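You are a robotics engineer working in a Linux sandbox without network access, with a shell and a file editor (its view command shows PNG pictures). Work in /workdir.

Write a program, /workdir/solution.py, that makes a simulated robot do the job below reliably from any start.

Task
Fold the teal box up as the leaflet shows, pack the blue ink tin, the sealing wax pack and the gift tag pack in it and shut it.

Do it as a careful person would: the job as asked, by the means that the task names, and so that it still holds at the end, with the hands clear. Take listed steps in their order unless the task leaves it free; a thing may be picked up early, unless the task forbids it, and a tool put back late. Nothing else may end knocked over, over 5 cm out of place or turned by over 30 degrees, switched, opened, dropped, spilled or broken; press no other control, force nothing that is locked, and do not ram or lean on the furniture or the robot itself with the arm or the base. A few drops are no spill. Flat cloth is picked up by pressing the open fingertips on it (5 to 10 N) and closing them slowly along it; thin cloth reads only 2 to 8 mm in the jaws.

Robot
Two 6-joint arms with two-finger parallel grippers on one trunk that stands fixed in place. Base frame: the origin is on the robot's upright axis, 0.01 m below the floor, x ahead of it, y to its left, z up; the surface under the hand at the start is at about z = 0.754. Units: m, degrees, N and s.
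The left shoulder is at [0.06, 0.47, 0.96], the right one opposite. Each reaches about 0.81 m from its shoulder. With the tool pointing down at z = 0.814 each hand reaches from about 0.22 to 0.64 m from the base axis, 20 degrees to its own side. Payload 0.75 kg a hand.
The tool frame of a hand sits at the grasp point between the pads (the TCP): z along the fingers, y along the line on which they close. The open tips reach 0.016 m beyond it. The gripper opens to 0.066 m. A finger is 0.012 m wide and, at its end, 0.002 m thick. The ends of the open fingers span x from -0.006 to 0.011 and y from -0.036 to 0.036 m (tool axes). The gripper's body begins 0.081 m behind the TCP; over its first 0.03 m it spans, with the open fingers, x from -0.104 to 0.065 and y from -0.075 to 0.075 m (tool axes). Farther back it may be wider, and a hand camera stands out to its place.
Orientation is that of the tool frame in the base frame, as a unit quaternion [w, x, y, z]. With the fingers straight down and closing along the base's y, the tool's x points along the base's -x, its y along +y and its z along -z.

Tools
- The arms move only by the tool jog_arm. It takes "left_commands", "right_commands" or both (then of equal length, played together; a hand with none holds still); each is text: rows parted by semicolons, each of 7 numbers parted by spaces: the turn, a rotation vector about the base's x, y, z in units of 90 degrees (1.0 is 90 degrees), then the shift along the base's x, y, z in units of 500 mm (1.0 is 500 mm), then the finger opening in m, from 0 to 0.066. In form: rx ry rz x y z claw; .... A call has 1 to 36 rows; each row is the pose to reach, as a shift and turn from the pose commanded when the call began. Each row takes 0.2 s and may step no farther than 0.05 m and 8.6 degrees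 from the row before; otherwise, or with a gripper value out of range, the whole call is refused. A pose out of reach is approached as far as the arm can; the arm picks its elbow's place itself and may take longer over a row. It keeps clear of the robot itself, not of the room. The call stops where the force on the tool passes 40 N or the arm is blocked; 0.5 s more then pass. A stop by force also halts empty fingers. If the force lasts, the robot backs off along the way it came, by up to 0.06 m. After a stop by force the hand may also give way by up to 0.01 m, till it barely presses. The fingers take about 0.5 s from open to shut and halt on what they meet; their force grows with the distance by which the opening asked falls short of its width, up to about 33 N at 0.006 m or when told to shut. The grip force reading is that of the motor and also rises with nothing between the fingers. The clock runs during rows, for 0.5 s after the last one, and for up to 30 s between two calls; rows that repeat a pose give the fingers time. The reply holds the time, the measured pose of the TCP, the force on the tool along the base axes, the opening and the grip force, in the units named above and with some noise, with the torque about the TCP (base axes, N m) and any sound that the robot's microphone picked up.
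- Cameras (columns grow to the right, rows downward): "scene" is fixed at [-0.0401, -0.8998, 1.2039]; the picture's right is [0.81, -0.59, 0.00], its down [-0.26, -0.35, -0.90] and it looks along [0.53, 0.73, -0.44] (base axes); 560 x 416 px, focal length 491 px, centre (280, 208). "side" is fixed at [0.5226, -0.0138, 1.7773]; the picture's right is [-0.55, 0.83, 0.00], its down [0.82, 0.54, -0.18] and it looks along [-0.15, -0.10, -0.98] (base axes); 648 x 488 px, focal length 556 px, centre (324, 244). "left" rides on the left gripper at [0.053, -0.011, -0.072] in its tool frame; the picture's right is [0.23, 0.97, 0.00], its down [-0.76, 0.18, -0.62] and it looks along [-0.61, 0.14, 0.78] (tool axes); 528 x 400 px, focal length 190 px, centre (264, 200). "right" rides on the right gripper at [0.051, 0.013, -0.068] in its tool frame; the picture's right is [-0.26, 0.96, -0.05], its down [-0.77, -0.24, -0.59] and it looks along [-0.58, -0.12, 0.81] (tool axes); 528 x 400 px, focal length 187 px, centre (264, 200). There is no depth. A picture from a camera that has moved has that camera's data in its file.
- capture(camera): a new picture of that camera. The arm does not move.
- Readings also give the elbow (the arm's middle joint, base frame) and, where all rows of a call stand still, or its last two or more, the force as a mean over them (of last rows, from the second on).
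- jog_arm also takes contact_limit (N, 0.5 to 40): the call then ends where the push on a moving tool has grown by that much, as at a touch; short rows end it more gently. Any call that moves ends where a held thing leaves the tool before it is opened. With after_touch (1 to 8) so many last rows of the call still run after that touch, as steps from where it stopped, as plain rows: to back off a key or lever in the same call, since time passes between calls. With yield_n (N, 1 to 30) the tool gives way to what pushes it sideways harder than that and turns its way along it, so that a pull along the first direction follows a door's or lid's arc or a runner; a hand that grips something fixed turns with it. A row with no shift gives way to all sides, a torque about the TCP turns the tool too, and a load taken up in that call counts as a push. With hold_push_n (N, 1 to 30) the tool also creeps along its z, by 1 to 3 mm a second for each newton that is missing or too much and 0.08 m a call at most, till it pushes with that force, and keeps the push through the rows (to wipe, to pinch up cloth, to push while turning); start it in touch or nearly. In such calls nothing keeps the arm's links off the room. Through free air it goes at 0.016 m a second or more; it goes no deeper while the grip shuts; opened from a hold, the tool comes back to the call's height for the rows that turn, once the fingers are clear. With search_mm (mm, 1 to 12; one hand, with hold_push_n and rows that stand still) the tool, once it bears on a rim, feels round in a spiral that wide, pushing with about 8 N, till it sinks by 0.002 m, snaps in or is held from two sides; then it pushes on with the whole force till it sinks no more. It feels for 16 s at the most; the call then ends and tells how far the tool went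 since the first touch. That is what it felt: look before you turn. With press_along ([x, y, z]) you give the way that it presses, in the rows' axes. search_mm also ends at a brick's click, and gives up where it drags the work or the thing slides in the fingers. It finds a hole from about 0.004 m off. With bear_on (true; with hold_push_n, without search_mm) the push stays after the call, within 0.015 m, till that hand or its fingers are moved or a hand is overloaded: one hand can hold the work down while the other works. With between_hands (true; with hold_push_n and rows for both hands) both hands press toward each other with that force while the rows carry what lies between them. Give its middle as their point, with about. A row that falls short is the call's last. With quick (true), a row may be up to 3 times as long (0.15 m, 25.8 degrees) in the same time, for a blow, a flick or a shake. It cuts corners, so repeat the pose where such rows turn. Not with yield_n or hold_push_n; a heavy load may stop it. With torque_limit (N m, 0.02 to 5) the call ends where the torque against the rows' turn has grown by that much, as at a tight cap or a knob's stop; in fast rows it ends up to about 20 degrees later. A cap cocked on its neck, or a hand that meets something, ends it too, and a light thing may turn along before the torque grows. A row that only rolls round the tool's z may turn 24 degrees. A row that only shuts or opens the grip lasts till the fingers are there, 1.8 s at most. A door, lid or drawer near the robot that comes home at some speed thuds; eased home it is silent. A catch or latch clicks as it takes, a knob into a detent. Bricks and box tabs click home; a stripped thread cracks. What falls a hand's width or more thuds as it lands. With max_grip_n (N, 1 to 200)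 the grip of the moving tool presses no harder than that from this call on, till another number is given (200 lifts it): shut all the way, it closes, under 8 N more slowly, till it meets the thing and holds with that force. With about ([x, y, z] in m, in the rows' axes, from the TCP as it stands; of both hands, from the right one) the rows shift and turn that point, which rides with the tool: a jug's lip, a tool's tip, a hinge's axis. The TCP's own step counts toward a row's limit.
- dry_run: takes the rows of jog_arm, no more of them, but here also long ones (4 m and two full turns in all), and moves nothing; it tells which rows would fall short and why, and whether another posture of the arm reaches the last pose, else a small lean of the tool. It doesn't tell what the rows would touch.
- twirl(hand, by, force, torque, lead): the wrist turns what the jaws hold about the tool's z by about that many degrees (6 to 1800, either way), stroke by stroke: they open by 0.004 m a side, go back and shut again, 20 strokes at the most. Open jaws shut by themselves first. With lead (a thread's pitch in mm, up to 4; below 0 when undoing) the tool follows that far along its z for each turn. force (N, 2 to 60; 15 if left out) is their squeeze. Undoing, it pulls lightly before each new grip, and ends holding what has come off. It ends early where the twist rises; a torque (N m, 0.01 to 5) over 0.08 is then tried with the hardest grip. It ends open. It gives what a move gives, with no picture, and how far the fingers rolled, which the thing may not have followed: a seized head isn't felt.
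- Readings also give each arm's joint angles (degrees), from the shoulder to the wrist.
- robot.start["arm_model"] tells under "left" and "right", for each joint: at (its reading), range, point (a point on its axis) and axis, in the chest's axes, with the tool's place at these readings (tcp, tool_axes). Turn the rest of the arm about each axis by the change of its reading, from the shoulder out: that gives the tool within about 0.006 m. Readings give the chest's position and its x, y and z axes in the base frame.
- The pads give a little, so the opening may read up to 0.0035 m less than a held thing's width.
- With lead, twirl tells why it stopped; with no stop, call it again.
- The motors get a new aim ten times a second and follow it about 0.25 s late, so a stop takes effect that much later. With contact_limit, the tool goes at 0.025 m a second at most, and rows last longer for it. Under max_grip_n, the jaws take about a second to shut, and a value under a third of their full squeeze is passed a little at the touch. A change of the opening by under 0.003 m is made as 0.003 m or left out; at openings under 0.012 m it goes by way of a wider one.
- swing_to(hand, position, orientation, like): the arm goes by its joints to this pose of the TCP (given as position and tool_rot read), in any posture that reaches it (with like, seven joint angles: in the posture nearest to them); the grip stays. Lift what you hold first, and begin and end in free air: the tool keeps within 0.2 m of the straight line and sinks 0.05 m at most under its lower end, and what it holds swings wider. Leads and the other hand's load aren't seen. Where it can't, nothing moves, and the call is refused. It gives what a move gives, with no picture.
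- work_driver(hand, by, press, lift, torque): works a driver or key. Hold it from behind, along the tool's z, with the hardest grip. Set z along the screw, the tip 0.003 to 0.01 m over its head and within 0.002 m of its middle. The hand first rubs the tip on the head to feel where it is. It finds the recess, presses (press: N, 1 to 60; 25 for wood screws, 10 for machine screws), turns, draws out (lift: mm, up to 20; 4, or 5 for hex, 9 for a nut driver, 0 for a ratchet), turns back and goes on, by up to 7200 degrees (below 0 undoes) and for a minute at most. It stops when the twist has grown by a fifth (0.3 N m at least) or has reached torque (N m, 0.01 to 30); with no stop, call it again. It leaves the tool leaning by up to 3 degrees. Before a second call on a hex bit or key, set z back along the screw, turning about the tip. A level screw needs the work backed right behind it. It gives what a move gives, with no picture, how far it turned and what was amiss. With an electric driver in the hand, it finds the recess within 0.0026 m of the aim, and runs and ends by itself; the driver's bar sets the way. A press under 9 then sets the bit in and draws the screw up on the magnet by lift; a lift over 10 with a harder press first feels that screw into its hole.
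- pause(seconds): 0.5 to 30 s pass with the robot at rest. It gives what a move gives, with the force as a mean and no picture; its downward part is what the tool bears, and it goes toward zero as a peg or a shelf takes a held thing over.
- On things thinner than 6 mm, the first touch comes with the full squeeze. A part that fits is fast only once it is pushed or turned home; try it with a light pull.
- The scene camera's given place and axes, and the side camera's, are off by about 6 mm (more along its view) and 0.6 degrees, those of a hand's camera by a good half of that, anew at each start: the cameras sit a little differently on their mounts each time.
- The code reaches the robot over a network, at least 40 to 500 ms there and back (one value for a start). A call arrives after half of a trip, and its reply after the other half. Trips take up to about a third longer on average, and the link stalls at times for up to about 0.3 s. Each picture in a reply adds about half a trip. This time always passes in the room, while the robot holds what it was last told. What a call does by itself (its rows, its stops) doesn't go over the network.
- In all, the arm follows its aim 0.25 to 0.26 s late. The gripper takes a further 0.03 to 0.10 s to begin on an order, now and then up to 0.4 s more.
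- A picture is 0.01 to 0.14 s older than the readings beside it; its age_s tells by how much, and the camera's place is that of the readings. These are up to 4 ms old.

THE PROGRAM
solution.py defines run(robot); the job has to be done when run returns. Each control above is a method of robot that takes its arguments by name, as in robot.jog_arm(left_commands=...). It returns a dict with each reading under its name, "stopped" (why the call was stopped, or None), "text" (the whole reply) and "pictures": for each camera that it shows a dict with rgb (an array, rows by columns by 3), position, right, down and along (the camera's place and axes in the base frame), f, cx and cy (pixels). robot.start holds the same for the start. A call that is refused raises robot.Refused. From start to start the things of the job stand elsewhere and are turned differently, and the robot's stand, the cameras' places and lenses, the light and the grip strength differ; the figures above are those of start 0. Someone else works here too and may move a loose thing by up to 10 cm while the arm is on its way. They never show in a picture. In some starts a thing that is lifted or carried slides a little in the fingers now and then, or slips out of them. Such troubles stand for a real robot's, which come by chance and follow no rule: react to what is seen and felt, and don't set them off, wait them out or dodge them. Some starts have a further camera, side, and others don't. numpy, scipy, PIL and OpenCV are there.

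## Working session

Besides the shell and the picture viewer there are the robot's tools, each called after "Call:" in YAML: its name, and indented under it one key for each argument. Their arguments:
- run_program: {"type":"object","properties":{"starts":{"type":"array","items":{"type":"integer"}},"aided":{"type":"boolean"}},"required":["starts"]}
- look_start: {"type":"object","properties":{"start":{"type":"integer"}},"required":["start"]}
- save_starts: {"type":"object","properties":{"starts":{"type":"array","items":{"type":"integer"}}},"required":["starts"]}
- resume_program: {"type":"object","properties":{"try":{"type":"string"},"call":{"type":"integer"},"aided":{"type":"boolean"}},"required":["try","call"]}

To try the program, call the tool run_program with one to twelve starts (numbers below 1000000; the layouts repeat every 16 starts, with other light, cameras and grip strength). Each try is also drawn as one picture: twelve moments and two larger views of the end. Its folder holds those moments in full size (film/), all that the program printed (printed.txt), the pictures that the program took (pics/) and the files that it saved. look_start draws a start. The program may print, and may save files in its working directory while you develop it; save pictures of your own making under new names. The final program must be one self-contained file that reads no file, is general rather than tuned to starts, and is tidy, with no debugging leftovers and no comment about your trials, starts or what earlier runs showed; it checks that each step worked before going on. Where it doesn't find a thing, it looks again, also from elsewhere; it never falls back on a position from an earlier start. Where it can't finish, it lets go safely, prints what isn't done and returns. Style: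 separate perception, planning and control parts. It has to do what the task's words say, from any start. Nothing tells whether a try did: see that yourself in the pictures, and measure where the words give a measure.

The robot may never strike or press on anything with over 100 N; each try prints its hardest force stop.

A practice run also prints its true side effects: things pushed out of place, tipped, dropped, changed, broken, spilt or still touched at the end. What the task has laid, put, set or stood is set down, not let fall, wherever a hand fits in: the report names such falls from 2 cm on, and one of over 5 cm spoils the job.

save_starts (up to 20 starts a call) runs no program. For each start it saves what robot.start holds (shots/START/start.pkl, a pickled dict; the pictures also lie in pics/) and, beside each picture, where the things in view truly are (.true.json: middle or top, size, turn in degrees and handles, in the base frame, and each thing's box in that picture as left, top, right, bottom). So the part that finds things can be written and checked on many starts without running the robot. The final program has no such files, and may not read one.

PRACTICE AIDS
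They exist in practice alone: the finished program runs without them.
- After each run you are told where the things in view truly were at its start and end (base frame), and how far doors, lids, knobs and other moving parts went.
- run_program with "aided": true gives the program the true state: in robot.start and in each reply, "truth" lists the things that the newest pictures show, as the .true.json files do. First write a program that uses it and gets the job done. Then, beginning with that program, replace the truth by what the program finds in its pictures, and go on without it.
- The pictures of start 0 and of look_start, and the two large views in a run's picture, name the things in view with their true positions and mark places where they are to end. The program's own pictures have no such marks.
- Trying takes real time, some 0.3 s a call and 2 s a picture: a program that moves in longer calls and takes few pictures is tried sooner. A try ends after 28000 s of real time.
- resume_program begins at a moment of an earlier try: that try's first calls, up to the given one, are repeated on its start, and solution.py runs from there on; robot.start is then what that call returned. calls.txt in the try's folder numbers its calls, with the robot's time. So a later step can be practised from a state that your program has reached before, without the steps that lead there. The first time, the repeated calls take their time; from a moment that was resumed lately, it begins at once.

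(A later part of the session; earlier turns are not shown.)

```bash
cd /workdir && wc -l src/*.py exp/*.py && cat exp/a.py && cat src/g_packing.py && cat src/h_job.py
```

```text
  172 src/a_geometry.py
  168 src/b_blank.py
   49 src/b_hand.py
  226 src/c_control.py
  417 src/d_perception.py
  171 src/e_plan.py
  338 src/f_strokes.py
   43 src/g_packing.py
  287 src/h_job.py
    1 exp/a.py
   95 exp/dev.py
 1967 total
VERBOSE={'pack','shut'}; SNAP={'pack','shut'}


# ======================================================================================
# Planning: packing
# ======================================================================================

class Packing(Plan):
    """One way to take a pack by its long sides and to set it down in its place in the box."""

    def __init__(self, box, room, pack, arm, flip, lean, way_round):
        self.arm, self.flip, self.lean, self.width = arm, flip, lean, pack.size[1]
        self.slot = PACKS[pack.name].slot @ pose(turn(EZ, way_round))
        limit = leeway(arm, stacked(self.grasp(pack)), room, low_things=False).min()
        super().__init__(self.placing(box), 1e-4 * abs(lean) + 0.005 * (arm.side < 0),
                         min(limit, AMPLE))

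    def around(self, frame, lean, slack):
        axes = turn(EY, lean) @ turn(EZ, self.flip) @ DOWN
        return Mark(frame @ pose(axes, 7 * MM * EZ), min(OPEN, self.width + slack))

    def grasp(self, pack):
        """The open hand over the pack, and round it."""
        around = self.around(pack.frame, self.lean, 0.012)
        return Mark(within_reach(self.arm, around.raised(0.05).tip)), around

    def placing(self, box, slid=0.0):
        """slid is how far the pack sits off the fingers' middle, along its length."""
        frame = box.frame @ self.slot @ shift(vec(-slid, 0, -MM))
        free = self.around(frame, np.clip(self.lean, -24, 24), 0.007)
        return [Travel(self.arm, free.raised(0.068).opened(0)), Move(self.arm, free.opened(0)),
                Release(self.arm, free), Move(self.arm, free.raised(0.068), speed=BRISK)]


def packings(box, hands, room, pack):
    for how in product(hands.arms, (0, 180), (0, 12, -12, 24, -24, 36, -36), (0, 180)):
        yield Packing(box, room, pack, *how)


def in_place(box, pack):
    """Whether the pack lies on the floor, clear of the other places and of the lid's wings."""
    kind = PACKS[pack.name]
    local = apply(inverse(box.frame @ kind.slot), pack.points)
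    return (np.abs(local) < kind.size * (0.5, 0.5, 1) + 0.011).all()


# ======================================================================================
# The job
# ======================================================================================

class Bench:
    """Ties perception, planning and control together: knows where things are, and gets about."""

    def __init__(self, robot):
        self.robot, self.hands = robot, Hands(robot)
        self.eyes = {arm: Eye(arm, robot.start["pictures"][arm.name]) for arm in self.hands.arms}
        self.box, self.room, self.packs = None, None, {}

    def tops(self):
        """The height of whatever a travelling hand has to pass over."""
        tops = np.where(Grid.points(0)[..., 0] < TRUNK[0], TRUNK[1], 0)
        return np.max([tops, self.room.tops(), Grid.tops(self.box)], 0) if self.room else tops

    def travel(self, arm, mark=None):
        mark = mark or Mark(pose(DOWN, (0.3, 0.4 * arm.side, 1.0)))
        if gap(arm.goal.tip, mark.tip) > (1e-4, 0):
            self.hands.follow(arm, route(arm, mark, self.tops()), FAST)

    def perform(self, script):
        """Play a script. If it is stopped, let go and tell so."""
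        try:
            self.travel(self.hands.other(script[0].arm))
            for move in script:
                if isinstance(move, Travel):
                    self.travel(move.arm, *move.marks)
                else:
                    self.hands.run(move)
            return True
        except Stopped:
            self.let_go()
            return False

    def let_go(self):
        """Open both hands, draw them back out of the work and park them."""
        arms = sorted(self.hands.arms, key=lambda arm: -arm.tip[2, 3])
        for arm in arms:
            with suppress(Stopped):
                if arm.tip[2, 3] < 0.99:
                    here, arm.load = Mark(arm.tip), None
                    back = Mark(here.tip @ shift(-0.03 * EZ)).raised(0.04)
                    self.hands.follow(arm, [here, Mark(within_reach(arm, back.tip))], WORK)
        for arm in arms:
            with suppress(Stopped):
                self.travel(arm)

    def picture(self, arm):
        return self.eyes[arm].view(self.robot.capture(camera=arm.name)["pictures"][arm.name])

    def pictures(self, arm, marks):
        views = []
        for mark in marks:
            with suppress(Stopped):
                self.travel(self.hands.other(arm))
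                self.travel(arm, mark)
            views.append(self.picture(arm))
        return views

    def overview(self):
        """Pictures of the whole working area from high above."""
        return [view for arm in self.hands.arms for view in self.pictures(arm, [
            Mark(within_reach(arm, pose(turn(EZ, 60 * arm.side) @ DOWN, (x, y * arm.side, 1.03))))
            for x, y in ((0.33, 0.08), (0.42, 0.2), (0.4, 0.36))])]

    def survey(self):
        """Find the blank, calibrate both arms on it, and map the table."""
        for arm in self.hands.arms:
            self.hands.settle(arm)
        for arm in sorted(self.hands.arms, key=lambda arm: -abs(arm.tip[1, 3])):
            self.travel(arm)
        flat = Box(shift(0.745 * EZ))
        rough = spot_box([View(picture) for picture in self.robot.start["pictures"].values()], flat)
        for _ in range(3):
            if rough:
                views = [view for arm in self.hands.arms
                         for view in self.pictures(arm, survey_poses(arm, rough.frame))]
                self.box, met = calibrate(list(self.eyes.values()), views, rough)
                if np.median(met) > 0.45:
                    break
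            rough = spot_box(self.overview(), flat)
        else:
            raise Unfinished("the flat box was not found")
        self.room = Room(views, self.box)
        for name in PACKS:
            self.note(name, spot_pack(views, name, self.room))

    def note(self, name, pack):
        self.packs[name] = pack
        self.room.note(filter(None, self.packs.values()))

    def find(self, name):
        """Look closely where the pack was last seen; if it isn't there, look around."""
        for _ in range(5):
            last, rough = self.packs[name], None
            if last:
                views = self.pictures(*viewpoints(self.hands.arms, self.room, last.frame, 0.2, 0.04))
                rough = spot_pack(views, name, self.room)
            if rough and gap(rough.frame, last.frame)[0] < 0.03:
                pack, met = measure_pack(views, rough)
                if met > 0.5:
                    self.note(name, pack)
                    return pack
            self.note(name, rough or spot_pack(self.overview(), name, self.room))
        raise Unfinished(f"the {name} was not found")

    def look(self, arms, frame, guesses=({},), height=0.2):
        """See where the box is now, from over a place on it; guesses as for track."""
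        local = inverse(self.box.frame) @ frame
        for attempt, needed in enumerate((0.56, 0.5, 0.42)):
            if attempt == 2:
                self.box = track(self.overview(), self.box, guesses, anywhere=True)[0]
            views = self.pictures(*viewpoints(arms, self.room, self.box.frame @ local,
                                              height + 0.04 * attempt, 0.08))
            seen, met = track(views, self.box, guesses)
            if met > needed:
                self.box = seen
                return
        raise Unfinished("the box can't be made out")

    def look_at(self, arm, name, low, high):
        self.look([arm], self.box.crease(name), sweep(name, low, high))

    def arrange(self, plans):
        """The best plan for a step; plans(box, hands) lists them. Slides the box where needed."""
        for _ in range(3):
            plan, move, room = choose(list(plans(self.box, self.hands)), self.room,
                                      displacements(self.box, self.room))
            if np.allclose(move, np.eye(4)):
                break
            slide = choose(list(slides(self.box, self.hands, move)), self.room)[0]
            if self.perform(slide.script):
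                self.box = self.box.moved(move @ self.box.frame)
            self.look([plan.arm], self.box.frame)
        else:
            plan, _, room = choose(list(plans(self.box, self.hands)), self.room)
        if room < -0.015:
            raise Unfinished("the hands have no room for it")
        return plan


class Job(Bench):
    """The steps. Each is repeated until the cameras show that it has worked."""

    def steps(self):
        ears = [f"{side} {end} ear" for end in ("back", "front") for side in SIDES]
        return [("find the box", self.survey),
                ("fold the sides up", self.fold_sides),
                *[(f"fold the {ear} in", partial(self.fold_ear, ear)) for ear in ears],
                ("start the front wall", self.start_front),
                ("lock the front wall", self.lock_front),
                ("fold the lid's wings", self.fold_wings),
                ("fold the lid's flap", partial(self.fold, "lid flap", 42, 98)),
                ("fold the back wall up", self.raise_back),
                *[(f"pack the {name}", partial(self.pack, name)) for name in PACKS],
                ("shut the lid", self.shut)]

    def until(self, name, goal, tries):
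        """Counts the attempts at a crease until it rests at that angle."""
        for attempt in range(tries):
            if self.box.angles[name] >= goal:
                return
            yield attempt
        if self.box.angles[name] < goal - 6:
            raise Unfinished(f"the {name} doesn't stay folded")

    def fold(self, name, goal, last):
        for _ in self.until(name, goal, 14):
            plan = self.arrange(partial(folds, name=name, last=last))
            before = self.box.angles[name]
            self.perform(plan.script)
            self.box = self.box.folded({name: min(before + 28, goal + 5)})
            self.look_at(plan.arm, name, before - 6, min(before + 48, goal + 18))

    def fold_sides(self):
        def ease(name):
            return choose(list(folds(self.box, self.hands, name, 143)), self.room)[2]
        for name in sorted((side + " side" for side in SIDES), key=ease, reverse=True):
            self.fold(name, 79, 143)

    def fold_wings(self):
        for side in SIDES:
            self.fold(side + " wing", 88, 161)

    def fold_ear(self, name):
        for _ in self.until(name, 76, 4):
            plan = self.arrange(partial(ear_twists, name=name))
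            self.perform(plan.script)
            corner = self.box.frame @ shift(PANELS[name].crease[:3, 3] * (0.6, 0.8, 0))
            self.look([plan.arm], corner @ pose(turn(EZ, 90)), sweep(name, -12, 108))

    def start_front(self):
        for _ in self.until("front wall", 18, 4):
            self.perform(self.arrange(rocks).script)
            self.look_at(self.hands.left, "front wall", -3, 42)

    def lock_front(self):
        locked = {name: 90 for name in self.box.angles
                  if name.endswith(("side", "ear")) or name in FRONT}
        sprung = [dict(zip(FRONT, (wall, *roll))) for wall in range(24, 70, 5)
                  for roll in ((50, 60), (33, 70), (45, 30), (40, 0), (20, 0), (0, 0))]
        for _ in range(4):
            clicks = self.hands.clicks
            self.perform(self.arrange(front_rolls).script)
            self.look(self.hands.arms, self.box.crease("front wall") @ pose(turn(EZ, 60)),
                      sprung + [locked])
            if self.box.angles["front wall"] >= 80:
                self.box = self.box.folded(locked)
                return
        raise Unfinished("the front wall's tabs don't click home")

    def look_at_lid(self, *states):
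        """Each state holds angles of the back wall, lid and flap. The hand avoids the first."""
        guesses = [dict(zip(BACK, angles)) for angles in states]
        self.box = self.box.folded(guesses[0])
        self.look([self.hands.right], self.box.frame @ shift(-0.06 * EY), guesses, 0.35)

    def raise_back(self):
        for _ in self.until("back wall", 30, 3):
            self.perform(self.arrange(back_raisings).script)
            self.look_at_lid(*product(range(48, -1, -4), [0], (25, 45)))

    def pack(self, name):
        for _ in range(6):
            pack = self.find(name)
            if in_place(self.box, pack):
                return
            plan = self.arrange(partial(packings, room=self.room, pack=pack))
            try:
                if self.pick(plan, pack):
                    self.place(plan)
            except Stopped:
                self.let_go()
        raise Unfinished(f"the {name} doesn't lie in its place")

    def pick(self, plan, pack):
        """Take the pack up, if a last look shows it still there."""
        arm = plan.arm
        seen, met = measure_pack(self.pictures(arm, plan.grasp(pack)[:1]), pack, size_known=True)
        if met < 0.4 or gap(seen.frame, pack.frame)[0] > 0.01:
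            return False
        over, around = plan.grasp(seen)
        self.hands.run(Move(arm, over.toward(around, 0.5).opened(around.width), around))
        arm.load = pack.moved(inverse(around.tip) @ seen.frame)
        self.hands.run(Move(arm, around.opened(0), around.opened(0), speed=FAST, hold=0.5))
        self.hands.run(Move(arm, over.toward(around, 0.4).opened(0)))
        return True

    def place(self, plan):
        arm, name = plan.arm, plan.arm.load.name
        view, = self.pictures(arm, plan.script[0].marks)
        held = arm.load.moved(arm.tip @ arm.load.frame)
        seen, met = measure_pack([view], held, size_known=True)
        slid = (inverse(held.frame) @ seen.frame)[0, 3] * (met > 0.4)
        view.hide(seen)
        view.seek(view.teal, view.eye.table, view.eye.card)
        box, met = track([view], self.box, [{}])
        if met > 0.4:
            self.box = box
        self.note(name, held.moved(self.box.frame @ plan.slot))
        self.perform(plan.placing(self.box, slid))

    def shut(self):
        for _ in range(2):
            tucked = self.box.angles["back wall"] > 75
            self.perform(self.arrange(lid_presses if tucked else partial(tucks, last=104)).script)
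            self.look_at_lid((47, 33, 48), (42, 0, 45), *product([88], range(76, 94, 3), [92]),
                             *product((44, 52), range(24, 65, 8), (20, 45, 65)))
            if self.box.angles["back wall"] + self.box.angles["lid"] > 174:
                return
        raise Unfinished("the lid doesn't stay shut")


def run(robot):
    job = Job(robot)
    steps = job.steps()
    try:
        while steps:
            steps[0][1]()
            del steps[0]
    except (Unfinished, Stopped, robot.Refused) as trouble:
        print(f"Stopped: {trouble}. Not done: {'; '.join(name for name, _ in steps)}.")
    job.let_go()
```

```bash
cd /workdir && cat src/c_control.py && cat src/b_blank.py
```

```text
# ======================================================================================
# Control
# ======================================================================================

FAST, BRISK, WORK, SLOW = (0.04, 8), (0.012, 7), (0.008, 4), (0.004, 2.5)     # m, degrees a row
GENTLE = 9                                                                    # N, to grip a pack


class Unfinished(Exception):
    """A step of the job could not be done."""


class Stopped(Exception):
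    """A move was cut short; the hand now rests where it had got to."""


class Mark:
    """A waypoint: pose of the fingertips, opening, and the force that they bear down with."""

    def __init__(self, tip, width=OPEN, press=0.0):
        self.tip, self.width, self.press = tip, width, press

    def toward(self, other, s):
        return Mark(between(self.tip, other.tip, s), self.width + s * (other.width - self.width),
                    self.press + s * (other.press - self.press))

    def moved(self, t):
        return Mark(t @ self.tip, self.width, self.press)

    def raised(self, height):
        return Mark(shift(height * EZ) @ self.tip, self.width)

    def opened(self, width):
        return Mark(self.tip, width, self.press)

    def pressed(self, press):
        return Mark(self.tip, self.width, press)


class Move:
    """A line of a script: one hand passes these waypoints, then holds still for some seconds."""

    def __init__(self, arm, *marks, speed=WORK, hold=0, grip=200):
        self.arm, self.marks, self.speed, self.hold, self.grip = arm, marks, speed, hold, grip


class Travel(Move):
    """A move by any way through free air; with no waypoint, to the hand's parking place."""


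class Release(Move):
    """A move in which the hand lets go of its load."""


class Arm:
    """What is known of one arm: its calibration, its readings and its last command.

    All poses that come in or go out are true poses of the fingertips' middle.
    """

    SAG = vec(0, 0, 0.85, 0, 0, 0)                           # degrees per metre of lever
    STIFFNESS = np.radians([175, 245, 250, 60, 100, 20])     # N m per degree

    def __init__(self, name, start):
        self.name = name
        self.kin = Kinematics(start["arm_model"][name])
        self.side = np.sign(self.kin.shoulder[1])
        self.calibration = np.zeros(11)    # joint offsets, shift and tilt of the base
        self.sense = np.zeros(6)           # which way each joint last moved, -1 to 1
        self.load = None                   # the pack in the hand, in the frame of the fingertips
        self.read(start)
        self.command = self.tool
        self.goal, self.goal_q = Mark(self.tip), self.q

    def read(self, reply):
        w, x, y, z = reply[self.name + "_tool_rot"]
        self.tool = pose(Rotation.from_quat([x, y, z, w]).as_matrix(),
                         reply[self.name + "_position"])
        self.q = self.kin.inverse(self.tool)
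        self.opening = reply[self.name + "_width"]
        self.force = np.array(reply[self.name + "_contact_force"])

    def levers(self, q, point=vec(0, 0, -0.1)):
        """The lever about each joint of a weight at that point of the hand."""
        tool, points, axes = self.kin.chain(q)
        arm = apply(tool, point)[..., None, :] - points
        return axes[..., 1] * arm[..., 0] - axes[..., 0] * arm[..., 1]

    def base(self):
        r = rot(np.append(self.calibration[9:11], 0))
        return pose(r, self.kin.shoulder - r @ self.kin.shoulder + self.calibration[6:9])

    def true_tool(self, q):
        return self.base() @ self.kin.forward(q + self.calibration[:6] + self.SAG * self.levers(q))

    def ideal_tool(self, tip):
        return inverse(self.base()) @ tip @ inverse(TIP)

    def joints_for(self, tip):
        """The motor angles that put the fingertips there."""
        q = self.kin.inverse(self.ideal_tool(tip))
        return q - self.calibration[:6] - self.SAG * self.levers(q)

    @property
    def tip(self):
        return self.true_tool(self.q) @ TIP

    def lag(self, q):
        """Where the soft joints rest against their aim: (mean, half width of the dead band)."""
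        g = self.levers(q)
        shoulder, elbow = 4.95 * g[1] - 2.05 * g[2] - g[4], 2.0 * g[2] - 0.5 * g[4]
        return (vec(0, 0.05 + 0.61 * shoulder, elbow, 5 * g[3], 4 * g[4], 0),
                vec(0.28, 0.05 + 0.39 * shoulder, 0.15 + 0.65 * elbow, 0.15, 0.12, 0.35))

    def loaded_joints(self, mark):
        """The motor angles for a waypoint, with the joints wound up to give its force."""
        q = self.joints_for(mark.tip)
        return q + mark.press * self.levers(q, TIP[:3, 3]) / self.STIFFNESS

    def aim(self, mark):
        """The pose to command so that the fingertips come to rest at the waypoint."""
        q = self.loaded_joints(mark)
        self.sense = np.clip(self.sense + (q - self.goal_q) / 0.08, -1, 1)
        self.goal, self.goal_q = mark, q
        mean, friction = self.lag(q)
        return self.kin.forward(q - mean + self.sense * friction)


class Hands:
    """Moves the arms along paths of fingertip poses."""

    MAX_ROWS = 36

    def __init__(self, robot):
        self.robot = robot
        self.arms = self.left, self.right = Arm("left", robot.start), Arm("right", robot.start)
        self.clicks = 0

    def other(self, arm):
        return self.right if arm is self.left else self.left

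    def take(self, reply):
        for arm in self.arms:
            arm.read(reply)
        self.clicks += sum(line.count("click") for line in re.findall("heard:.*", reply["text"]))
        return reply

    def run(self, move):
        if isinstance(move, Release):
            self.follow(move.arm, move.marks, SLOW)
            move.arm.load = None
            return
        self.follow(move.arm, move.marks, move.speed, move.grip)
        if move.hold:
            self.take(self.robot.pause(seconds=move.hold))

    def settle(self, arm):
        """Take the present pose as the aim, so that the hand no longer bears on anything."""
        arm.goal_q, arm.sense = arm.q, np.zeros(6)
        self.set_command(arm, arm.aim(Mark(arm.tip, arm.goal.width).raised(0.003)))

    def set_command(self, arm, command):
        """Go by the joints; afterwards the commanded pose is known exactly."""
        x, y, z, w = Rotation.from_matrix(command[:3, :3]).as_quat().tolist()
        readings = arm.kin.inverse(command) * np.where((1, 0, 0, 1, 0, 1), -arm.side, 1)
        with suppress(self.robot.Refused):
            for _ in range(3):
                if not self.take(self.robot.swing_to(
                        hand=arm.name, position=command[:3, 3].tolist(), orientation=[w, x, y, z],
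                        like=np.insert(readings, 2, 0).tolist()))["stopped"]:
                    arm.command = command
                    return
        arm.command = arm.tool

    def follow(self, arm, marks, speed, grip=200):
        rows, grip = self.rows(arm, marks, speed), GENTLE if arm.load else grip
        while rows:
            rows = self.subdivided(arm.command, rows)
            batch = rows[:self.MAX_ROWS]
            text = "; ".join(self.written(arm.command, row) for row in batch)
            reply = self.take(self.robot.jog_arm(max_grip_n=grip, **{arm.name + "_commands": text}))
            stop = re.search(r"stopped in row (\d+)", reply["text"])
            done = int(stop.group(1)) if stop else len(batch)
            last, rows = rows[done - 1], rows[done:]
            arm.command = last.tip
            trouble = reply["stopped"] or ("out of reach" in reply["text"]) * "out of reach"
            if "left the tool" in trouble and not arm.load:      # card that slid off a finger
                for each in (arm, self.other(arm)):
                    self.set_command(each, each.command)
            elif trouble:
                arm.goal = arm.goal.opened(last.width)
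                for each in (arm, self.other(arm)):
                    self.settle(each)
                raise Stopped(trouble)

    @staticmethod
    def rows(arm, marks, speed):
        """The tool poses and openings to command."""
        rows = []
        for mark in marks:
            last = arm.goal
            distance, angle = gap(last.tip, mark.tip)
            distance = max(distance, abs(last.width - mark.width) / 1.5,
                           abs(last.press - mark.press) * MM)
            count = int(max(distance / speed[0], angle / speed[1])) + 1
            steps = [last.toward(mark, (k + 1) / count) for k in range(count)]
            rows += [Mark(arm.aim(step), step.width) for step in steps]
        return rows

    @staticmethod
    def subdivided(command, rows):
        """The same rows, with more between those that step too far."""
        more = []
        for last, row in zip([Mark(command, rows[0].width)] + rows, rows):
            distance, angle = gap(last.tip, row.tip)
            count = int(max(distance / 0.049, angle / 8.5)) + 1
            more += [last.toward(row, (k + 1) / count) for k in range(count)]
        return more

    @staticmethod
    def written(command, row):
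        turned = rotvec(row.tip[:3, :3] @ command[:3, :3].T) / (np.pi / 2)
        shifted = (row.tip[:3, 3] - command[:3, 3]) / 0.5
        return " ".join("%.6f" % v for v in (*turned, *shifted, np.clip(row.width, 0, OPEN)))

# ======================================================================================
# The box blank (millimetres). The box frame stands on the table under the floor's middle;
# its y points to the front wall, its x to the far side wall.
# ======================================================================================

CARD = 3.0


class Panel:
    """A rigid piece of the blank: its flat outline and the crease that it hangs on."""

    def __init__(self, parent, crease, heading, depth, outline):
        self.parent, self.depth = parent, depth
        self.outline = np.array(outline, float)
        # x runs from the crease into the flat panel, y along the crease
        self.crease = pose(turn(EZ, heading), vec(*crease, CARD / 2) * MM)
        self.to_crease = inverse(self.crease)

    def folded(self, angle):
        return self.crease @ pose(turn(EY, -angle)) @ self.to_crease


def both_halves(half):
    return half + [(-x, y) for x, y in half[::-1]]


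def make_panels():
    panels = {
        "floor": Panel(None, (0, 0), 0, 0, both_halves([(94, -81.6), (94, 81.6)])),
        "front wall": Panel("floor", (0, 81.6), 90, 52.9, both_halves([(94, 81.6), (94, 134.5)])),
        "wall top": Panel("front wall", (0, 134.5), 90, 6.8,
                          both_halves([(91, 134.5), (91, 141.3)])),
        "inner wall": Panel("wall top", (0, 141.3), 90, 50.5,
                            both_halves([(90.8, 141.3), (87.5, 191.8)])),
        "back wall": Panel("floor", (0, -81.6), -90, 53.6,
                           both_halves([(93.5, -135.2), (93.5, -81.6)])),
        "lid": Panel("back wall", (0, -135.2), -90, 153,
                     both_halves([(89.3, -288.2), (89.3, -135.2)])),
        "lid flap": Panel("lid", (0, -288.2), -90, 43.8, both_halves([(73, -332), (83, -288.2)])),
    }
    ear = np.array([(96.8, 78.3), (145, 78.3), (144, 120), (135, 137.9), (96.8, 137.9)])
    wall = np.array([(94, -78.3), (146.5, -78.3), (146.5, 78.3), (94, 78.3)])
    wing = np.array([(89.3, -280), (133.5, -263), (133.5, -190), (129, -179), (120, -164),
                     (107, -149), (94, -140.5), (89.3, -139)])
    for side, s in (("far", 1), ("near", -1)):
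        heading = 90 - 90 * s
        panels[side + " side"] = Panel("floor", (94 * s, 0), heading, 52.5, (wall * (s, 1))[::s])
        panels[side + " wing"] = Panel("lid", (89.3 * s, -222), heading, 44.2, (wing * (s, 1))[::s])
        for end, e in (("front", 1), ("back", -1)):
            panels[f"{side} {end} ear"] = Panel(side + " side", (121 * s, 78.3 * e), 90 * e, 59.6,
                                                (ear * (s, e))[::s * e])
    return panels


PANELS = make_panels()
NAMES = list(PANELS)
FRONT, BACK = ("front wall", "wall top", "inner wall"), ("back wall", "lid", "lid flap")
TAB = np.array([(35, 191.8), (68, 191.8), (65, 194.8), (38, 194.8)])
SLOT = np.array([(33.7, 72.6), (69.2, 72.6), (69.2, 77), (33.7, 77)])


class Sheet:
    """The flat blank as points along its edges, and as a map of the panels (1 px = 1 mm)."""

    ORIGIN = vec(160, 340)

    def __init__(self):
        pieces = [(k, panel.outline) for k, panel in enumerate(PANELS.values())]
        pieces += [(NAMES.index(name), (outline * (s, 1))[::s])
                   for name, outline in (("inner wall", TAB), ("floor", SLOT)) for s in (1, -1)]
        self.map = np.full((550, 320), 255, np.uint8)
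        for k, outline in pieces:
            cv2.fillConvexPoly(self.map, np.int32(np.round(outline + self.ORIGIN)), k)
        rows = [(piece, k, *middle, *half) for piece, (k, outline) in enumerate(pieces)
                for a, b in zip(outline, np.roll(outline, -1, 0)) for middle, half in cut(a, b, 7)]
        rows = np.array(rows * 2)
        count = len(rows) // 2
        self.parts = [np.flatnonzero(rows[:, 0] == piece) for piece in range(len(pieces))]
        self.panel = rows[:, 1].astype(int)
        self.points = np.c_[rows[:, 2:4], np.repeat([0, CARD], count)] * MM
        self.halves = np.c_[rows[:, 4:6], np.zeros(2 * count)] * MM
        outward = np.cross(self.halves, EZ)
        self.outward = outward / np.linalg.norm(outward, axis=1, keepdims=True)
        self.lower_cut = np.flatnonzero(self.at(self.points + 2 * MM * self.outward)[:count] == 255)
        self.upper_cut = self.lower_cut + count

    def at(self, points):
        """Which panel lies at these flat coordinates (m)."""
        cell = np.clip(np.round(points[..., :2] / MM + self.ORIGIN), 0, (319, 549)).astype(int)
        return self.map[cell[..., 1], cell[..., 0]]


SHEET = Sheet()


class Box(Solid):
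    """Where the blank is, and how far each crease is folded (degrees)."""

    def __init__(self, frame, angles=None):
        self.frame = frame
        self.angles = {**dict.fromkeys(NAMES[1:], 0.0), **(angles or {})}
        self.place = {"floor": frame}     # takes a panel's flat coordinates to the base frame
        for name, angle in self.angles.items():
            self.place[name] = self.place[PANELS[name].parent] @ PANELS[name].folded(angle)
        self.places = np.array(list(self.place.values()))
        super().__init__(self.turned(SHEET.points) + self.places[SHEET.panel, :3, 3],
                         self.turned(SHEET.halves), SHEET.parts)

    def turned(self, vectors):
        return np.einsum("nij,nj->ni", self.places[SHEET.panel, :3, :3], vectors)

    def folded(self, angles):
        return Box(self.frame, {**self.angles, **angles})

    def moved(self, frame):
        return Box(frame, self.angles)

    def crease(self, name):
        """The frame of a panel's crease, fixed to the panel's parent."""
        return self.place[PANELS[name].parent] @ PANELS[name].crease

    def hides(self, points, eye):
        """Whether card lies between each of these points and the eye."""
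        local = (np.vstack([points, eye]) - self.places[:, None, :3, 3]) @ self.places[:, :3, :3]
        start, ray = local[:, :-1], local[:, -1:] - local[:, :-1]
        way = (CARD / 2 * MM - start[..., 2]) / (ray[..., 2] + 1e-9)
        met = SHEET.at(start + way[..., None] * ray) == np.arange(len(NAMES))[:, None]
        return (met & (way > 0.003) & (way < 1)).any(0)

    def blemishes(self, eye):
        """The cut edges and slots in sight from there, as quadrangles: they are not teal."""
        low, high = self.points[SHEET.lower_cut], self.points[SHEET.upper_cut]
        half = self.halves[SHEET.lower_cut]
        facing = (self.turned(SHEET.outward)[SHEET.lower_cut] * (eye - low)).sum(1) > 0
        quads = np.stack([low - half, low + half, high + half, high - half], 1)[facing]
        if self.angles["front wall"] < 80:
            slots = [apply(self.frame, np.c_[SLOT * (s, 1), [CARD] * 4] * MM) for s in (1, -1)]
            quads = np.vstack([quads, slots])
        return quads[~self.hides(quads.mean(1), eye)]


class Kind:
    """A thing to pack: its usual size, the hue of its edges, and where in the box it goes."""

    def __init__(self, size, tint, slot):
        self.size, self.tint = vec(*size) * MM, vec(*tint)
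        self.slot = level_pose(slot[0] * MM, slot[1] * MM, CARD * MM, slot[2])


PACKS = {"blue ink tin": Kind((70, 48, 18), (0, -1.6, 1.6), (-35, 17, 90)),
         "sealing wax pack": Kind((98, 30, 18), (1, -1, 0), (0, -51, 0)),
         "gift tag pack": Kind((80, 45, 18), (0, 1, -1), (35, 17, 90))}


class Pack(Solid):
    """One of the things to pack. Its frame lies in its bottom, with x along its length."""

    def __init__(self, name, frame, size):
        self.name, self.frame, self.size = name, frame, size
        super().__init__(apply(frame, BRICK.points * size), (BRICK.halves * size) @ frame[:3, :3].T,
                         BRICK.parts)

    def moved(self, frame):
        return Pack(self.name, frame, self.size)


BRICK = Solid.of([block((-0.5, 0.5), (-0.5, 0.5), (0, 1))], 0.08)
```

```bash
cd /workdir && cat src/d_perception.py
```

```text
# ======================================================================================
# Perception
# ======================================================================================

def camera_pose(picture):
    axes = np.array([picture["right"], picture["down"], picture["along"]]).T
    return pose(Rotation.from_matrix(axes).as_matrix(), picture["position"])


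def sample(image, pixels):
    """Values at an (n, m, 2) array of pixel positions; NaN outside the picture."""
    return cv2.remap(image, pixels.astype(np.float32), None, cv2.INTER_LINEAR,
                     borderValue=(np.nan,) * 3)


class View:
    """A picture and the place that it was taken from."""

    NEAR = 0.015

    def __init__(self, picture):
        self.rgb = cv2.GaussianBlur(picture["rgb"].astype(np.float32), (0, 0), 0.7) + 4
        self.hue = self.rgb / self.rgb.sum(2, keepdims=True)
        self.teal = 1 - 3 * self.hue[..., 0]
        self.focal, self.centre = picture["f"], vec(picture["cx"], picture["cy"]) - 0.5
        self.pose = camera_pose(picture)
        self.hidden = np.zeros(self.teal.shape, bool)
        self.field = None      # 1 on the thing sought, -1 or less beside it, NaN where hidden

    def hide(self, solid):
        self.hidden |= cv2.dilate(self.paint(solid), np.ones((11, 11), np.uint8)) > 0

    def seek(self, image, beside, on):
        """Look for a thing by its value in this image, and by that of its background."""
        field = np.clip(2 * (image - beside) / (on - beside) - 1, -2, 1)
        self.field = np.where(self.hidden, np.nan, field).astype(np.float32)

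    def project(self, points):
        local = (points - self.pose[:3, 3]) @ self.pose[:3, :3]
        return self.centre + self.focal * local[..., :2] / np.maximum(local[..., 2:], 1e-3)

    def ahead(self, points):
        return (points - self.pose[:3, 3]) @ self.pose[:3, 2] > self.NEAR

    def on_level(self, pixels, z):
        """Where the rays through these pixels meet that height."""
        rays = np.c_[(pixels - self.centre) / self.focal, np.ones(len(pixels))]
        rays = rays @ self.pose[:3, :3].T
        return self.pose[:3, 3] + rays * (z - self.pose[2, 3]) / np.minimum(rays[:, 2:], -1e-3)

    def paint(self, solid, scale=1):
        """The pixels where the solid would show its colour."""
        def corners(points):
            return np.int32(((self.project(points) + 0.5) * scale - 0.5) * 8)
        mask = np.zeros(np.multiply(self.teal.shape, scale), np.uint8)
        pixels, ahead = corners(solid.points), self.ahead(solid.points)
        for part in solid.parts:
            if ahead[part].sum() > 2:
                cv2.fillConvexPoly(mask, cv2.convexHull(pixels[part[ahead[part]]]), 1, shift=3)
        quads = solid.blemishes(self.pose[:3, 3])
        for quad in corners(quads[self.ahead(quads).all(1)]):
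            cv2.fillConvexPoly(mask, quad, 0, shift=3)
        return mask

    def overlap(self, solid):
        return np.nansum(self.field[self.paint(solid) > 0])

    def outline(self, solid):
        """The solid's points that lie on an edge in the picture, and the outward normals there."""
        pixels = self.project(solid.points)
        along = self.project(solid.points + solid.halves) - pixels
        normals = along[:, ::-1] * (1, -1) / (np.linalg.norm(along, axis=1, keepdims=True) + 1e-9)
        probes = (np.array([pixels - 0.7 * normals, pixels + 0.7 * normals]) + 0.5) * 3 - 0.5
        inner, outer = cv2.remap(self.paint(solid, 3), probes.astype(np.float32), None,
                                 cv2.INTER_NEAREST, borderMode=cv2.BORDER_REPLICATE).astype(int)
        seen = np.isfinite(sample(self.field, pixels[None])[0]) & self.ahead(solid.points)
        index = np.flatnonzero((inner != outer) & seen)
        return index, pixels[index], (normals * (inner - outer)[:, None])[index]

    def match(self, solid, reach):
        """Search along the normals: point numbers, edge pixels, normals, and which were found."""
        index, pixels, normals = self.outline(solid)
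        if not len(index):
            return index, pixels, normals, np.zeros(0, bool)
        steps = np.arange(-reach - 2, reach + 2.1, 0.5)
        values = sample(self.field, pixels[:, None] + normals[:, None] * steps[:, None])
        drop, steps = np.nan_to_num(values[:, :-4] - values[:, 4:], nan=-1), steps[2:-2]
        before, here, after = drop[:, :-2], drop[:, 1:-1], drop[:, 2:]
        peaks = np.where((here >= before) & (here > after) & (np.minimum(before, after) > 0),
                         np.minimum(here, 1), 0)
        best = np.arange(len(index)), np.argmax(peaks / (1 + (steps[1:-1] / reach) ** 2), 1)
        a, b, c = before[best], here[best], after[best]
        offsets = steps[1:-1][best[1]] + 0.25 * (a - c) / np.minimum(a - 2 * b + c, -1e-6)
        return index, pixels + normals * offsets[:, None], normals, peaks[best] > 0.4


def fit_edges(views, model, spread, reaches):
    """The parameters that lay a model's edges on those in the pictures.

    model(x) returns the solid, and may set the views' poses. spread is how far each parameter is
    likely to be from zero. Also returns, for each view, the share of the edges that were met.
    """
    x = np.zeros(len(spread))
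    for reach in reaches:
        solid = model(x)
        matches = [view.match(solid, reach) for view in views]
        found = np.concatenate([match[3] for match in matches])
        miss = edge_misses(views, solid, matches)
        slopes = np.array([edge_misses(views, model(x + 0.01 * step), matches) - miss
                           for step in np.diag(spread)]) / 0.01
        change = np.zeros(len(x))
        for _ in range(10):
            weighted = slopes * 0.1 * found / ((reach / 5) ** 2 + (miss + change @ slopes) ** 2)
            change = -np.linalg.solve(weighted @ slopes.T + np.eye(len(x)),
                                      weighted @ miss + x / spread)
        x = x + change * spread
    met = found & (np.abs(edge_misses(views, model(x), matches)) < 1.5)
    ends = np.cumsum([len(match[0]) for match in matches])[:-1]
    return x, np.array([part.sum() / (len(part) + 5) for part in np.split(met, ends)])


def edge_misses(views, solid, matches):
    return np.concatenate([((view.project(solid.points[index]) - pixels) * normals).sum(1)
                           for view, (index, pixels, normals, _) in zip(views, matches)])


def climb(score, steps, halvings):
    """The parameters with the best score near zero, by ever finer steps in each."""
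    x, best = np.zeros(len(steps)), score(np.zeros(len(steps)))
    for k in range(halvings + 1):
        moves = np.vstack([np.diag(steps), -np.diag(steps)]) / 2 ** k
        for _ in range(12):
            last = best
            for move in moves:
                value = score(x + move)
                if value > best:
                    x, best = x + move, value
            if best == last:
                break
    return x


class Grid:
    """The table as a picture from above: rows along x, columns along y."""

    STEP, CORNER, SHAPE = 0.004, vec(0.05, -0.8), (200, 375)

    @classmethod
    def points(cls, z):
        xy = np.indices(cls.SHAPE).transpose(1, 2, 0) * cls.STEP + cls.CORNER
        return np.dstack([xy, np.full(cls.SHAPE, z)])

    @classmethod
    def of(cls, view, image, z):
        points = cls.points(z)
        image = np.where(view.hidden, np.nan, image).astype(np.float32)
        return sample(image, np.where(view.ahead(points)[..., None], view.project(points), -9))

    @classmethod
    def cells(cls, points):
        cell = np.round((points[..., :2] - cls.CORNER) / cls.STEP).astype(int)
        return tuple(np.moveaxis(np.clip(cell, 0, np.subtract(cls.SHAPE, 1)), -1, 0))

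    @classmethod
    def tops(cls, solid):
        """The z of the highest part of the solid over each cell; 0 beside it."""
        tops = np.zeros(cls.SHAPE, np.float32)
        cells, z = np.int32(cls.cells(solid.points)).T[:, ::-1], solid.points[:, 2]
        terraces = [(top, part[z[part] > top - 0.03]) for part in solid.parts
                    for top in np.arange(z[part].max(), z[part].min() - MM, -0.03)]
        for top, part in sorted(terraces, key=lambda terrace: terrace[0]):
            cv2.fillConvexPoly(tops, cv2.convexHull(cells[part]), top)
        return tops

    @classmethod
    def distances(cls, mask):
        """How far each cell is from the marked ones; negative among them."""
        outside, inside = (cv2.distanceTransform(np.uint8(m), cv2.DIST_L2, 5).clip(0.5, 999)
                           for m in (~mask, mask))
        return (outside - inside) * cls.STEP


def disc(radius):
    return cv2.getStructuringElement(cv2.MORPH_ELLIPSE, (2 * radius + 1,) * 2)


def quantile(maps, share):
    """For each cell, over those maps that show it."""
    ordered = np.sort(maps, 0)
    rank = np.ceil((np.isfinite(ordered).sum(0) - 1).clip(0) * share - 0.49).astype(int)
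    return np.take_along_axis(ordered, rank[None], 0)[0]


def spot(evidence, thing, yaws, band):
    """The thing, moved to where the evidence best fills a band (cells) inside its outline."""
    points, best, found = Grid.points(thing.frame[2, 3]), 0.55, None
    evidence = np.clip(np.nan_to_num(evidence), -1, 1).astype(np.float32)
    size = int(np.linalg.norm(thing.points - thing.frame[:3, 3], axis=1).max() / Grid.STEP) + 5
    for yaw in yaws:
        inside = np.float32(Grid.tops(thing.moved(level_pose(*points[size, size], yaw))) > 0)
        inside = inside[:2 * size + 1, :2 * size + 1]
        on = inside - cv2.erode(inside, np.ones((3, 3)), iterations=band)
        off = cv2.dilate(inside, disc(4)) - on
        fit = cv2.filter2D(evidence, -1, on / on.sum() - off / off.sum(),
                           borderType=cv2.BORDER_REPLICATE)
        if fit.max() > best:
            best = fit.max()
            found = thing.moved(level_pose(*points.reshape(-1, 3)[fit.argmax()], yaw))
    return found


def spot_box(views, box):
    maps = [np.clip((Grid.of(view, view.teal, box.frame[2, 3]) - 0.15) / 0.08, -1, 1)
            for view in views]
    return spot(np.nansum(maps, 0), box, range(-75, 76, 3), 99)


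class Eye:
    """The camera on one hand."""

    SPREAD = np.r_[[2] * 6, [0.005] * 3, [0.006] * 2, [0.006] * 3]

    def __init__(self, arm, picture):
        self.arm = arm
        self.given = inverse(arm.tool) @ camera_pose(picture)
        self.offset, self.twist = np.zeros(3), np.zeros(3)     # by which the given mount is off
        self.table, self.card = 0.0, 0.3                      # their tealness in this camera

    def mount(self):
        return TIP @ pose(rot(self.twist)) @ shift(self.offset - TIP[:3, 3]) @ self.given

    def view(self, picture):
        view = View(picture)
        view.eye, view.opening = self, self.arm.opening
        view.q = self.arm.kin.inverse(view.pose @ inverse(self.given))
        return self.prepare(view)

    def prepare(self, view):
        view.pose, view.hidden = self.mount(), np.zeros_like(view.hidden)
        view.hide(FINGERS.at(view.opening))
        self.locate(view)
        view.hide(SHELF)
        view.seek(view.teal, self.table, self.card)
        return view

    def locate(self, view):
        view.pose = self.arm.true_tool(view.q) @ self.mount()

    def find_fingers(self, views):
        """Correct the mount by where the open fingers stand in the pictures."""
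        view, fingers = views[0], FINGER_ENDS.at(views[0].opening)
        light = np.percentile([v.rgb.mean(2) for v in views], 70, axis=0)
        view.pose = self.given
        on = view.paint(fingers) > 0
        ends = fingers.points[fingers.points[:, 2] > -0.008]
        near = view.paint(Solid(ends, None, [np.arange(len(ends))]))
        view.hidden = cv2.dilate(near, np.ones((31, 31), np.uint8)) == 0
        view.seek(light, np.percentile(light[~on & ~view.hidden], 40), np.median(light[on]))

        def model(x):
            return fingers.placed(shift(-x))
        self.offset = fit_edges([view], model, vec(5, 5, 5) * MM, (10, 6, 4, 2, 2))[0]

    def learn_colours(self, views, box):
        kernel, card, table = np.ones((9, 9), np.uint8), [], []
        for view in views:
            mask = view.paint(box)
            rim = cv2.dilate(mask, kernel, iterations=2) > cv2.dilate(mask, kernel)
            card += [view.teal[(cv2.erode(mask, kernel) > 0) & ~view.hidden]]
            table += [view.teal[rim & ~view.hidden]]
        self.card, self.table = np.median(np.concatenate(card)), np.median(np.concatenate(table))


def calibrate(eyes, views, rough):
    """Fit both arms' errors and the flat blank's place to pictures of it from many postures."""
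    def model(x):
        for eye, errors in zip(eyes, x[4:].reshape(len(eyes), -1)):
            eye.arm.calibration, eye.twist = errors[:11], errors[11:]
        for view in views:
            view.eye.locate(view)
        return rough.moved(rough.frame @ level_pose(*x[:4]))

    for eye in eyes:
        eye.find_fingers([view for view in views if view.eye is eye])
    for view in views:
        view.eye.prepare(view)
    rough = slide_to_fit(views[::3], rough)
    for eye in eyes:
        eye.learn_colours([view for view in views if view.eye is eye], rough)
    for view in views:
        view.eye.prepare(view)
    spread = np.r_[0.03, 0.03, 0.01, 5, np.tile(Eye.SPREAD, len(eyes))]
    x, met = fit_edges(views, model, spread, (30, 22, 15, 10, 6, 3, 2, 2))
    box = model(x)
    for eye in eyes:
        eye.learn_colours([view for view in views if view.eye is eye], box)
    return box, met


def slide_to_fit(views, box):
    def moved(x):
        return box.moved(box.frame @ level_pose(x[0], x[1], 0, x[2]))
    return moved(climb(lambda x: overlap(views, moved(x)), (0.016, 0.016, 6), 3))


def overlap(views, solid):
    return sum(view.overlap(solid) for view in views)


def sweep(name, low, high):
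    return [{name: angle} for angle in np.arange(low, high + 1, 3)]


def track(views, box, guesses, anywhere=False):
    """The box as these pictures show it, and the share of its edges that were met.

    Each guess gives angles for the creases that may have changed much.
    """
    def refold(box):
        return max(map(box.folded, guesses), key=partial(overlap, views))

    def refine(box):
        def model(x):
            angles = {name: box.angles[name] + change for name, change in zip(names, x[3:])}
            return Box(box.frame @ level_pose(x[0], x[1], 0, x[2]), {**box.angles, **angles})
        x, met = fit_edges(views, model, np.r_[0.01, 0.01, 3, [3] * len(names)], (8, 5, 3, 2))
        return model(x), met.mean()

    parents = {PANELS[name].parent for name in guesses[0]}
    names = [name for name in box.angles
             if name in guesses[0] or name in parents or PANELS[name].parent in guesses[0]]
    firsts = [box, slide_to_fit(views, box), anywhere and spot_box(views, box)]
    return max((refine(refold(slide_to_fit(views, refold(first)))) for first in firsts if first),
               key=lambda fit: fit[1])


def seek_pack(view, name):
    """A pack is known by its coloured edges."""
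    tint = np.where(view.hidden, 1, view.hue @ PACKS[name].tint)
    view.seek(cv2.morphologyEx(tint, cv2.MORPH_TOPHAT, disc(10)), 0.02, 0.12)


def spot_pack(views, name, room):
    """A pack's rough place on the table, or None."""
    points, maps = Grid.points(room.z + 0.019), []
    for view in views:
        seek_pack(view, name)
        ray = view.pose[:3, 3] - points
        steep = np.hypot(ray[..., 0], ray[..., 1]) < 0.9 * ray[..., 2]
        maps.append(np.where(steep, Grid.of(view, view.field, room.z + 0.019), np.nan))
    evidence = np.where(room.to_edge > -0.03, np.nan_to_num(quantile(maps, 0.7), nan=-1), -1)
    return spot(evidence, Pack(name, shift((room.z + 0.003) * EZ), PACKS[name].size),
                range(0, 180, 5), 2)


def measure_pack(views, rough, size_known=False):
    """A spotted pack's exact place and size, and the share of its edges that were met."""
    def model(x):
        return Pack(rough.name, rough.frame @ level_pose(*x[:4]), rough.size + x[4:])
    for view in views:
        seek_pack(view, rough.name)
    unsure = 0.01 * MM if size_known else MM
    spread = np.r_[0.01, 0.01, 2 * unsure, 8, vec(5, 4, 1) * unsure]
    x, met = fit_edges(views, model, spread, (12, 8, 5, 3, 2))
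    return model(x), met.max()


class Room:
    """Maps of the table: where it ends, and what stands on it."""

    SLOPE = polar(1, 35)      # the one tall thing near the work is the leaflet, which leans back
    TRAY, PACK = 0.014, 0.023

    def __init__(self, views, box):
        self.z = box.frame[2, 3]
        self.free = self.bare_table(views, box)
        hull = cv2.convexHull(cv2.findNonZero(np.uint8(self.free)))
        self.to_edge = -Grid.distances(cv2.fillConvexPoly(np.uint8(self.free), hull, 1) > 0)
        self.note([])

    def bare_table(self, views, box):
        """The cells round the blank that have the table's colour in most views."""
        to_blank = Grid.distances(Grid.tops(box) > 0)
        rim, maps = (to_blank > 0.008) & (to_blank < 0.025), []
        for eye in {view.eye for view in views}:
            seen = np.array([[Grid.of(view, image, self.z)
                              for image in (view.hue @ vec(-1, 1, 0), np.log(view.rgb[..., 1]))]
                             for view in views if view.eye is eye])
            maps += list(seen - np.nanmedian(seen[..., rim], (0, 2))[:, None, None])
        green, light = quantile(maps, 0.7)
        free = (green > -0.02) & (green < 0.04) & (light > -0.6) | (to_blank < 0.008)
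        free = cv2.morphologyEx(cv2.medianBlur(np.uint8(free), 5), cv2.MORPH_OPEN, disc(3))
        patches = cv2.connectedComponents(free)[1]
        return patches == patches[Grid.cells(box.frame[:3, 3])]

    def note(self, packs):
        """What is next to the packs is their tray; all other things count as tall."""
        self.to_packs = Grid.distances(sum(map(Grid.tops, packs), np.zeros(Grid.SHAPE)) > 0)
        taken, by_packs = ~self.free & (self.to_edge > 0), self.to_packs < 0.09
        self.to_tray = Grid.distances(taken & by_packs)
        self.to_tall = Grid.distances(~self.free & ~by_packs & (np.cumsum(self.free, 0) > 15))

    def clearance(self, points, low_things=True):
        """How far these points are from the things on the table."""
        cells, height = Grid.cells(points), points[..., 2] - self.z
        clear = self.SLOPE[0] * self.to_tall[cells] + self.SLOPE[1] * height
        if low_things:
            for beside, top in ((self.to_tray, self.TRAY), (self.to_packs, self.PACK)):
                clear = np.minimum(clear, np.maximum(beside[cells], 2 * (height - top)))
        return clear

    def tops(self):
        tall = -self.to_tall * self.SLOPE[0] / self.SLOPE[1]
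        low = self.PACK * (np.minimum(self.to_tray, self.to_packs) < 0)
        return self.z + np.maximum(tall.clip(0, 0.3), low)
```

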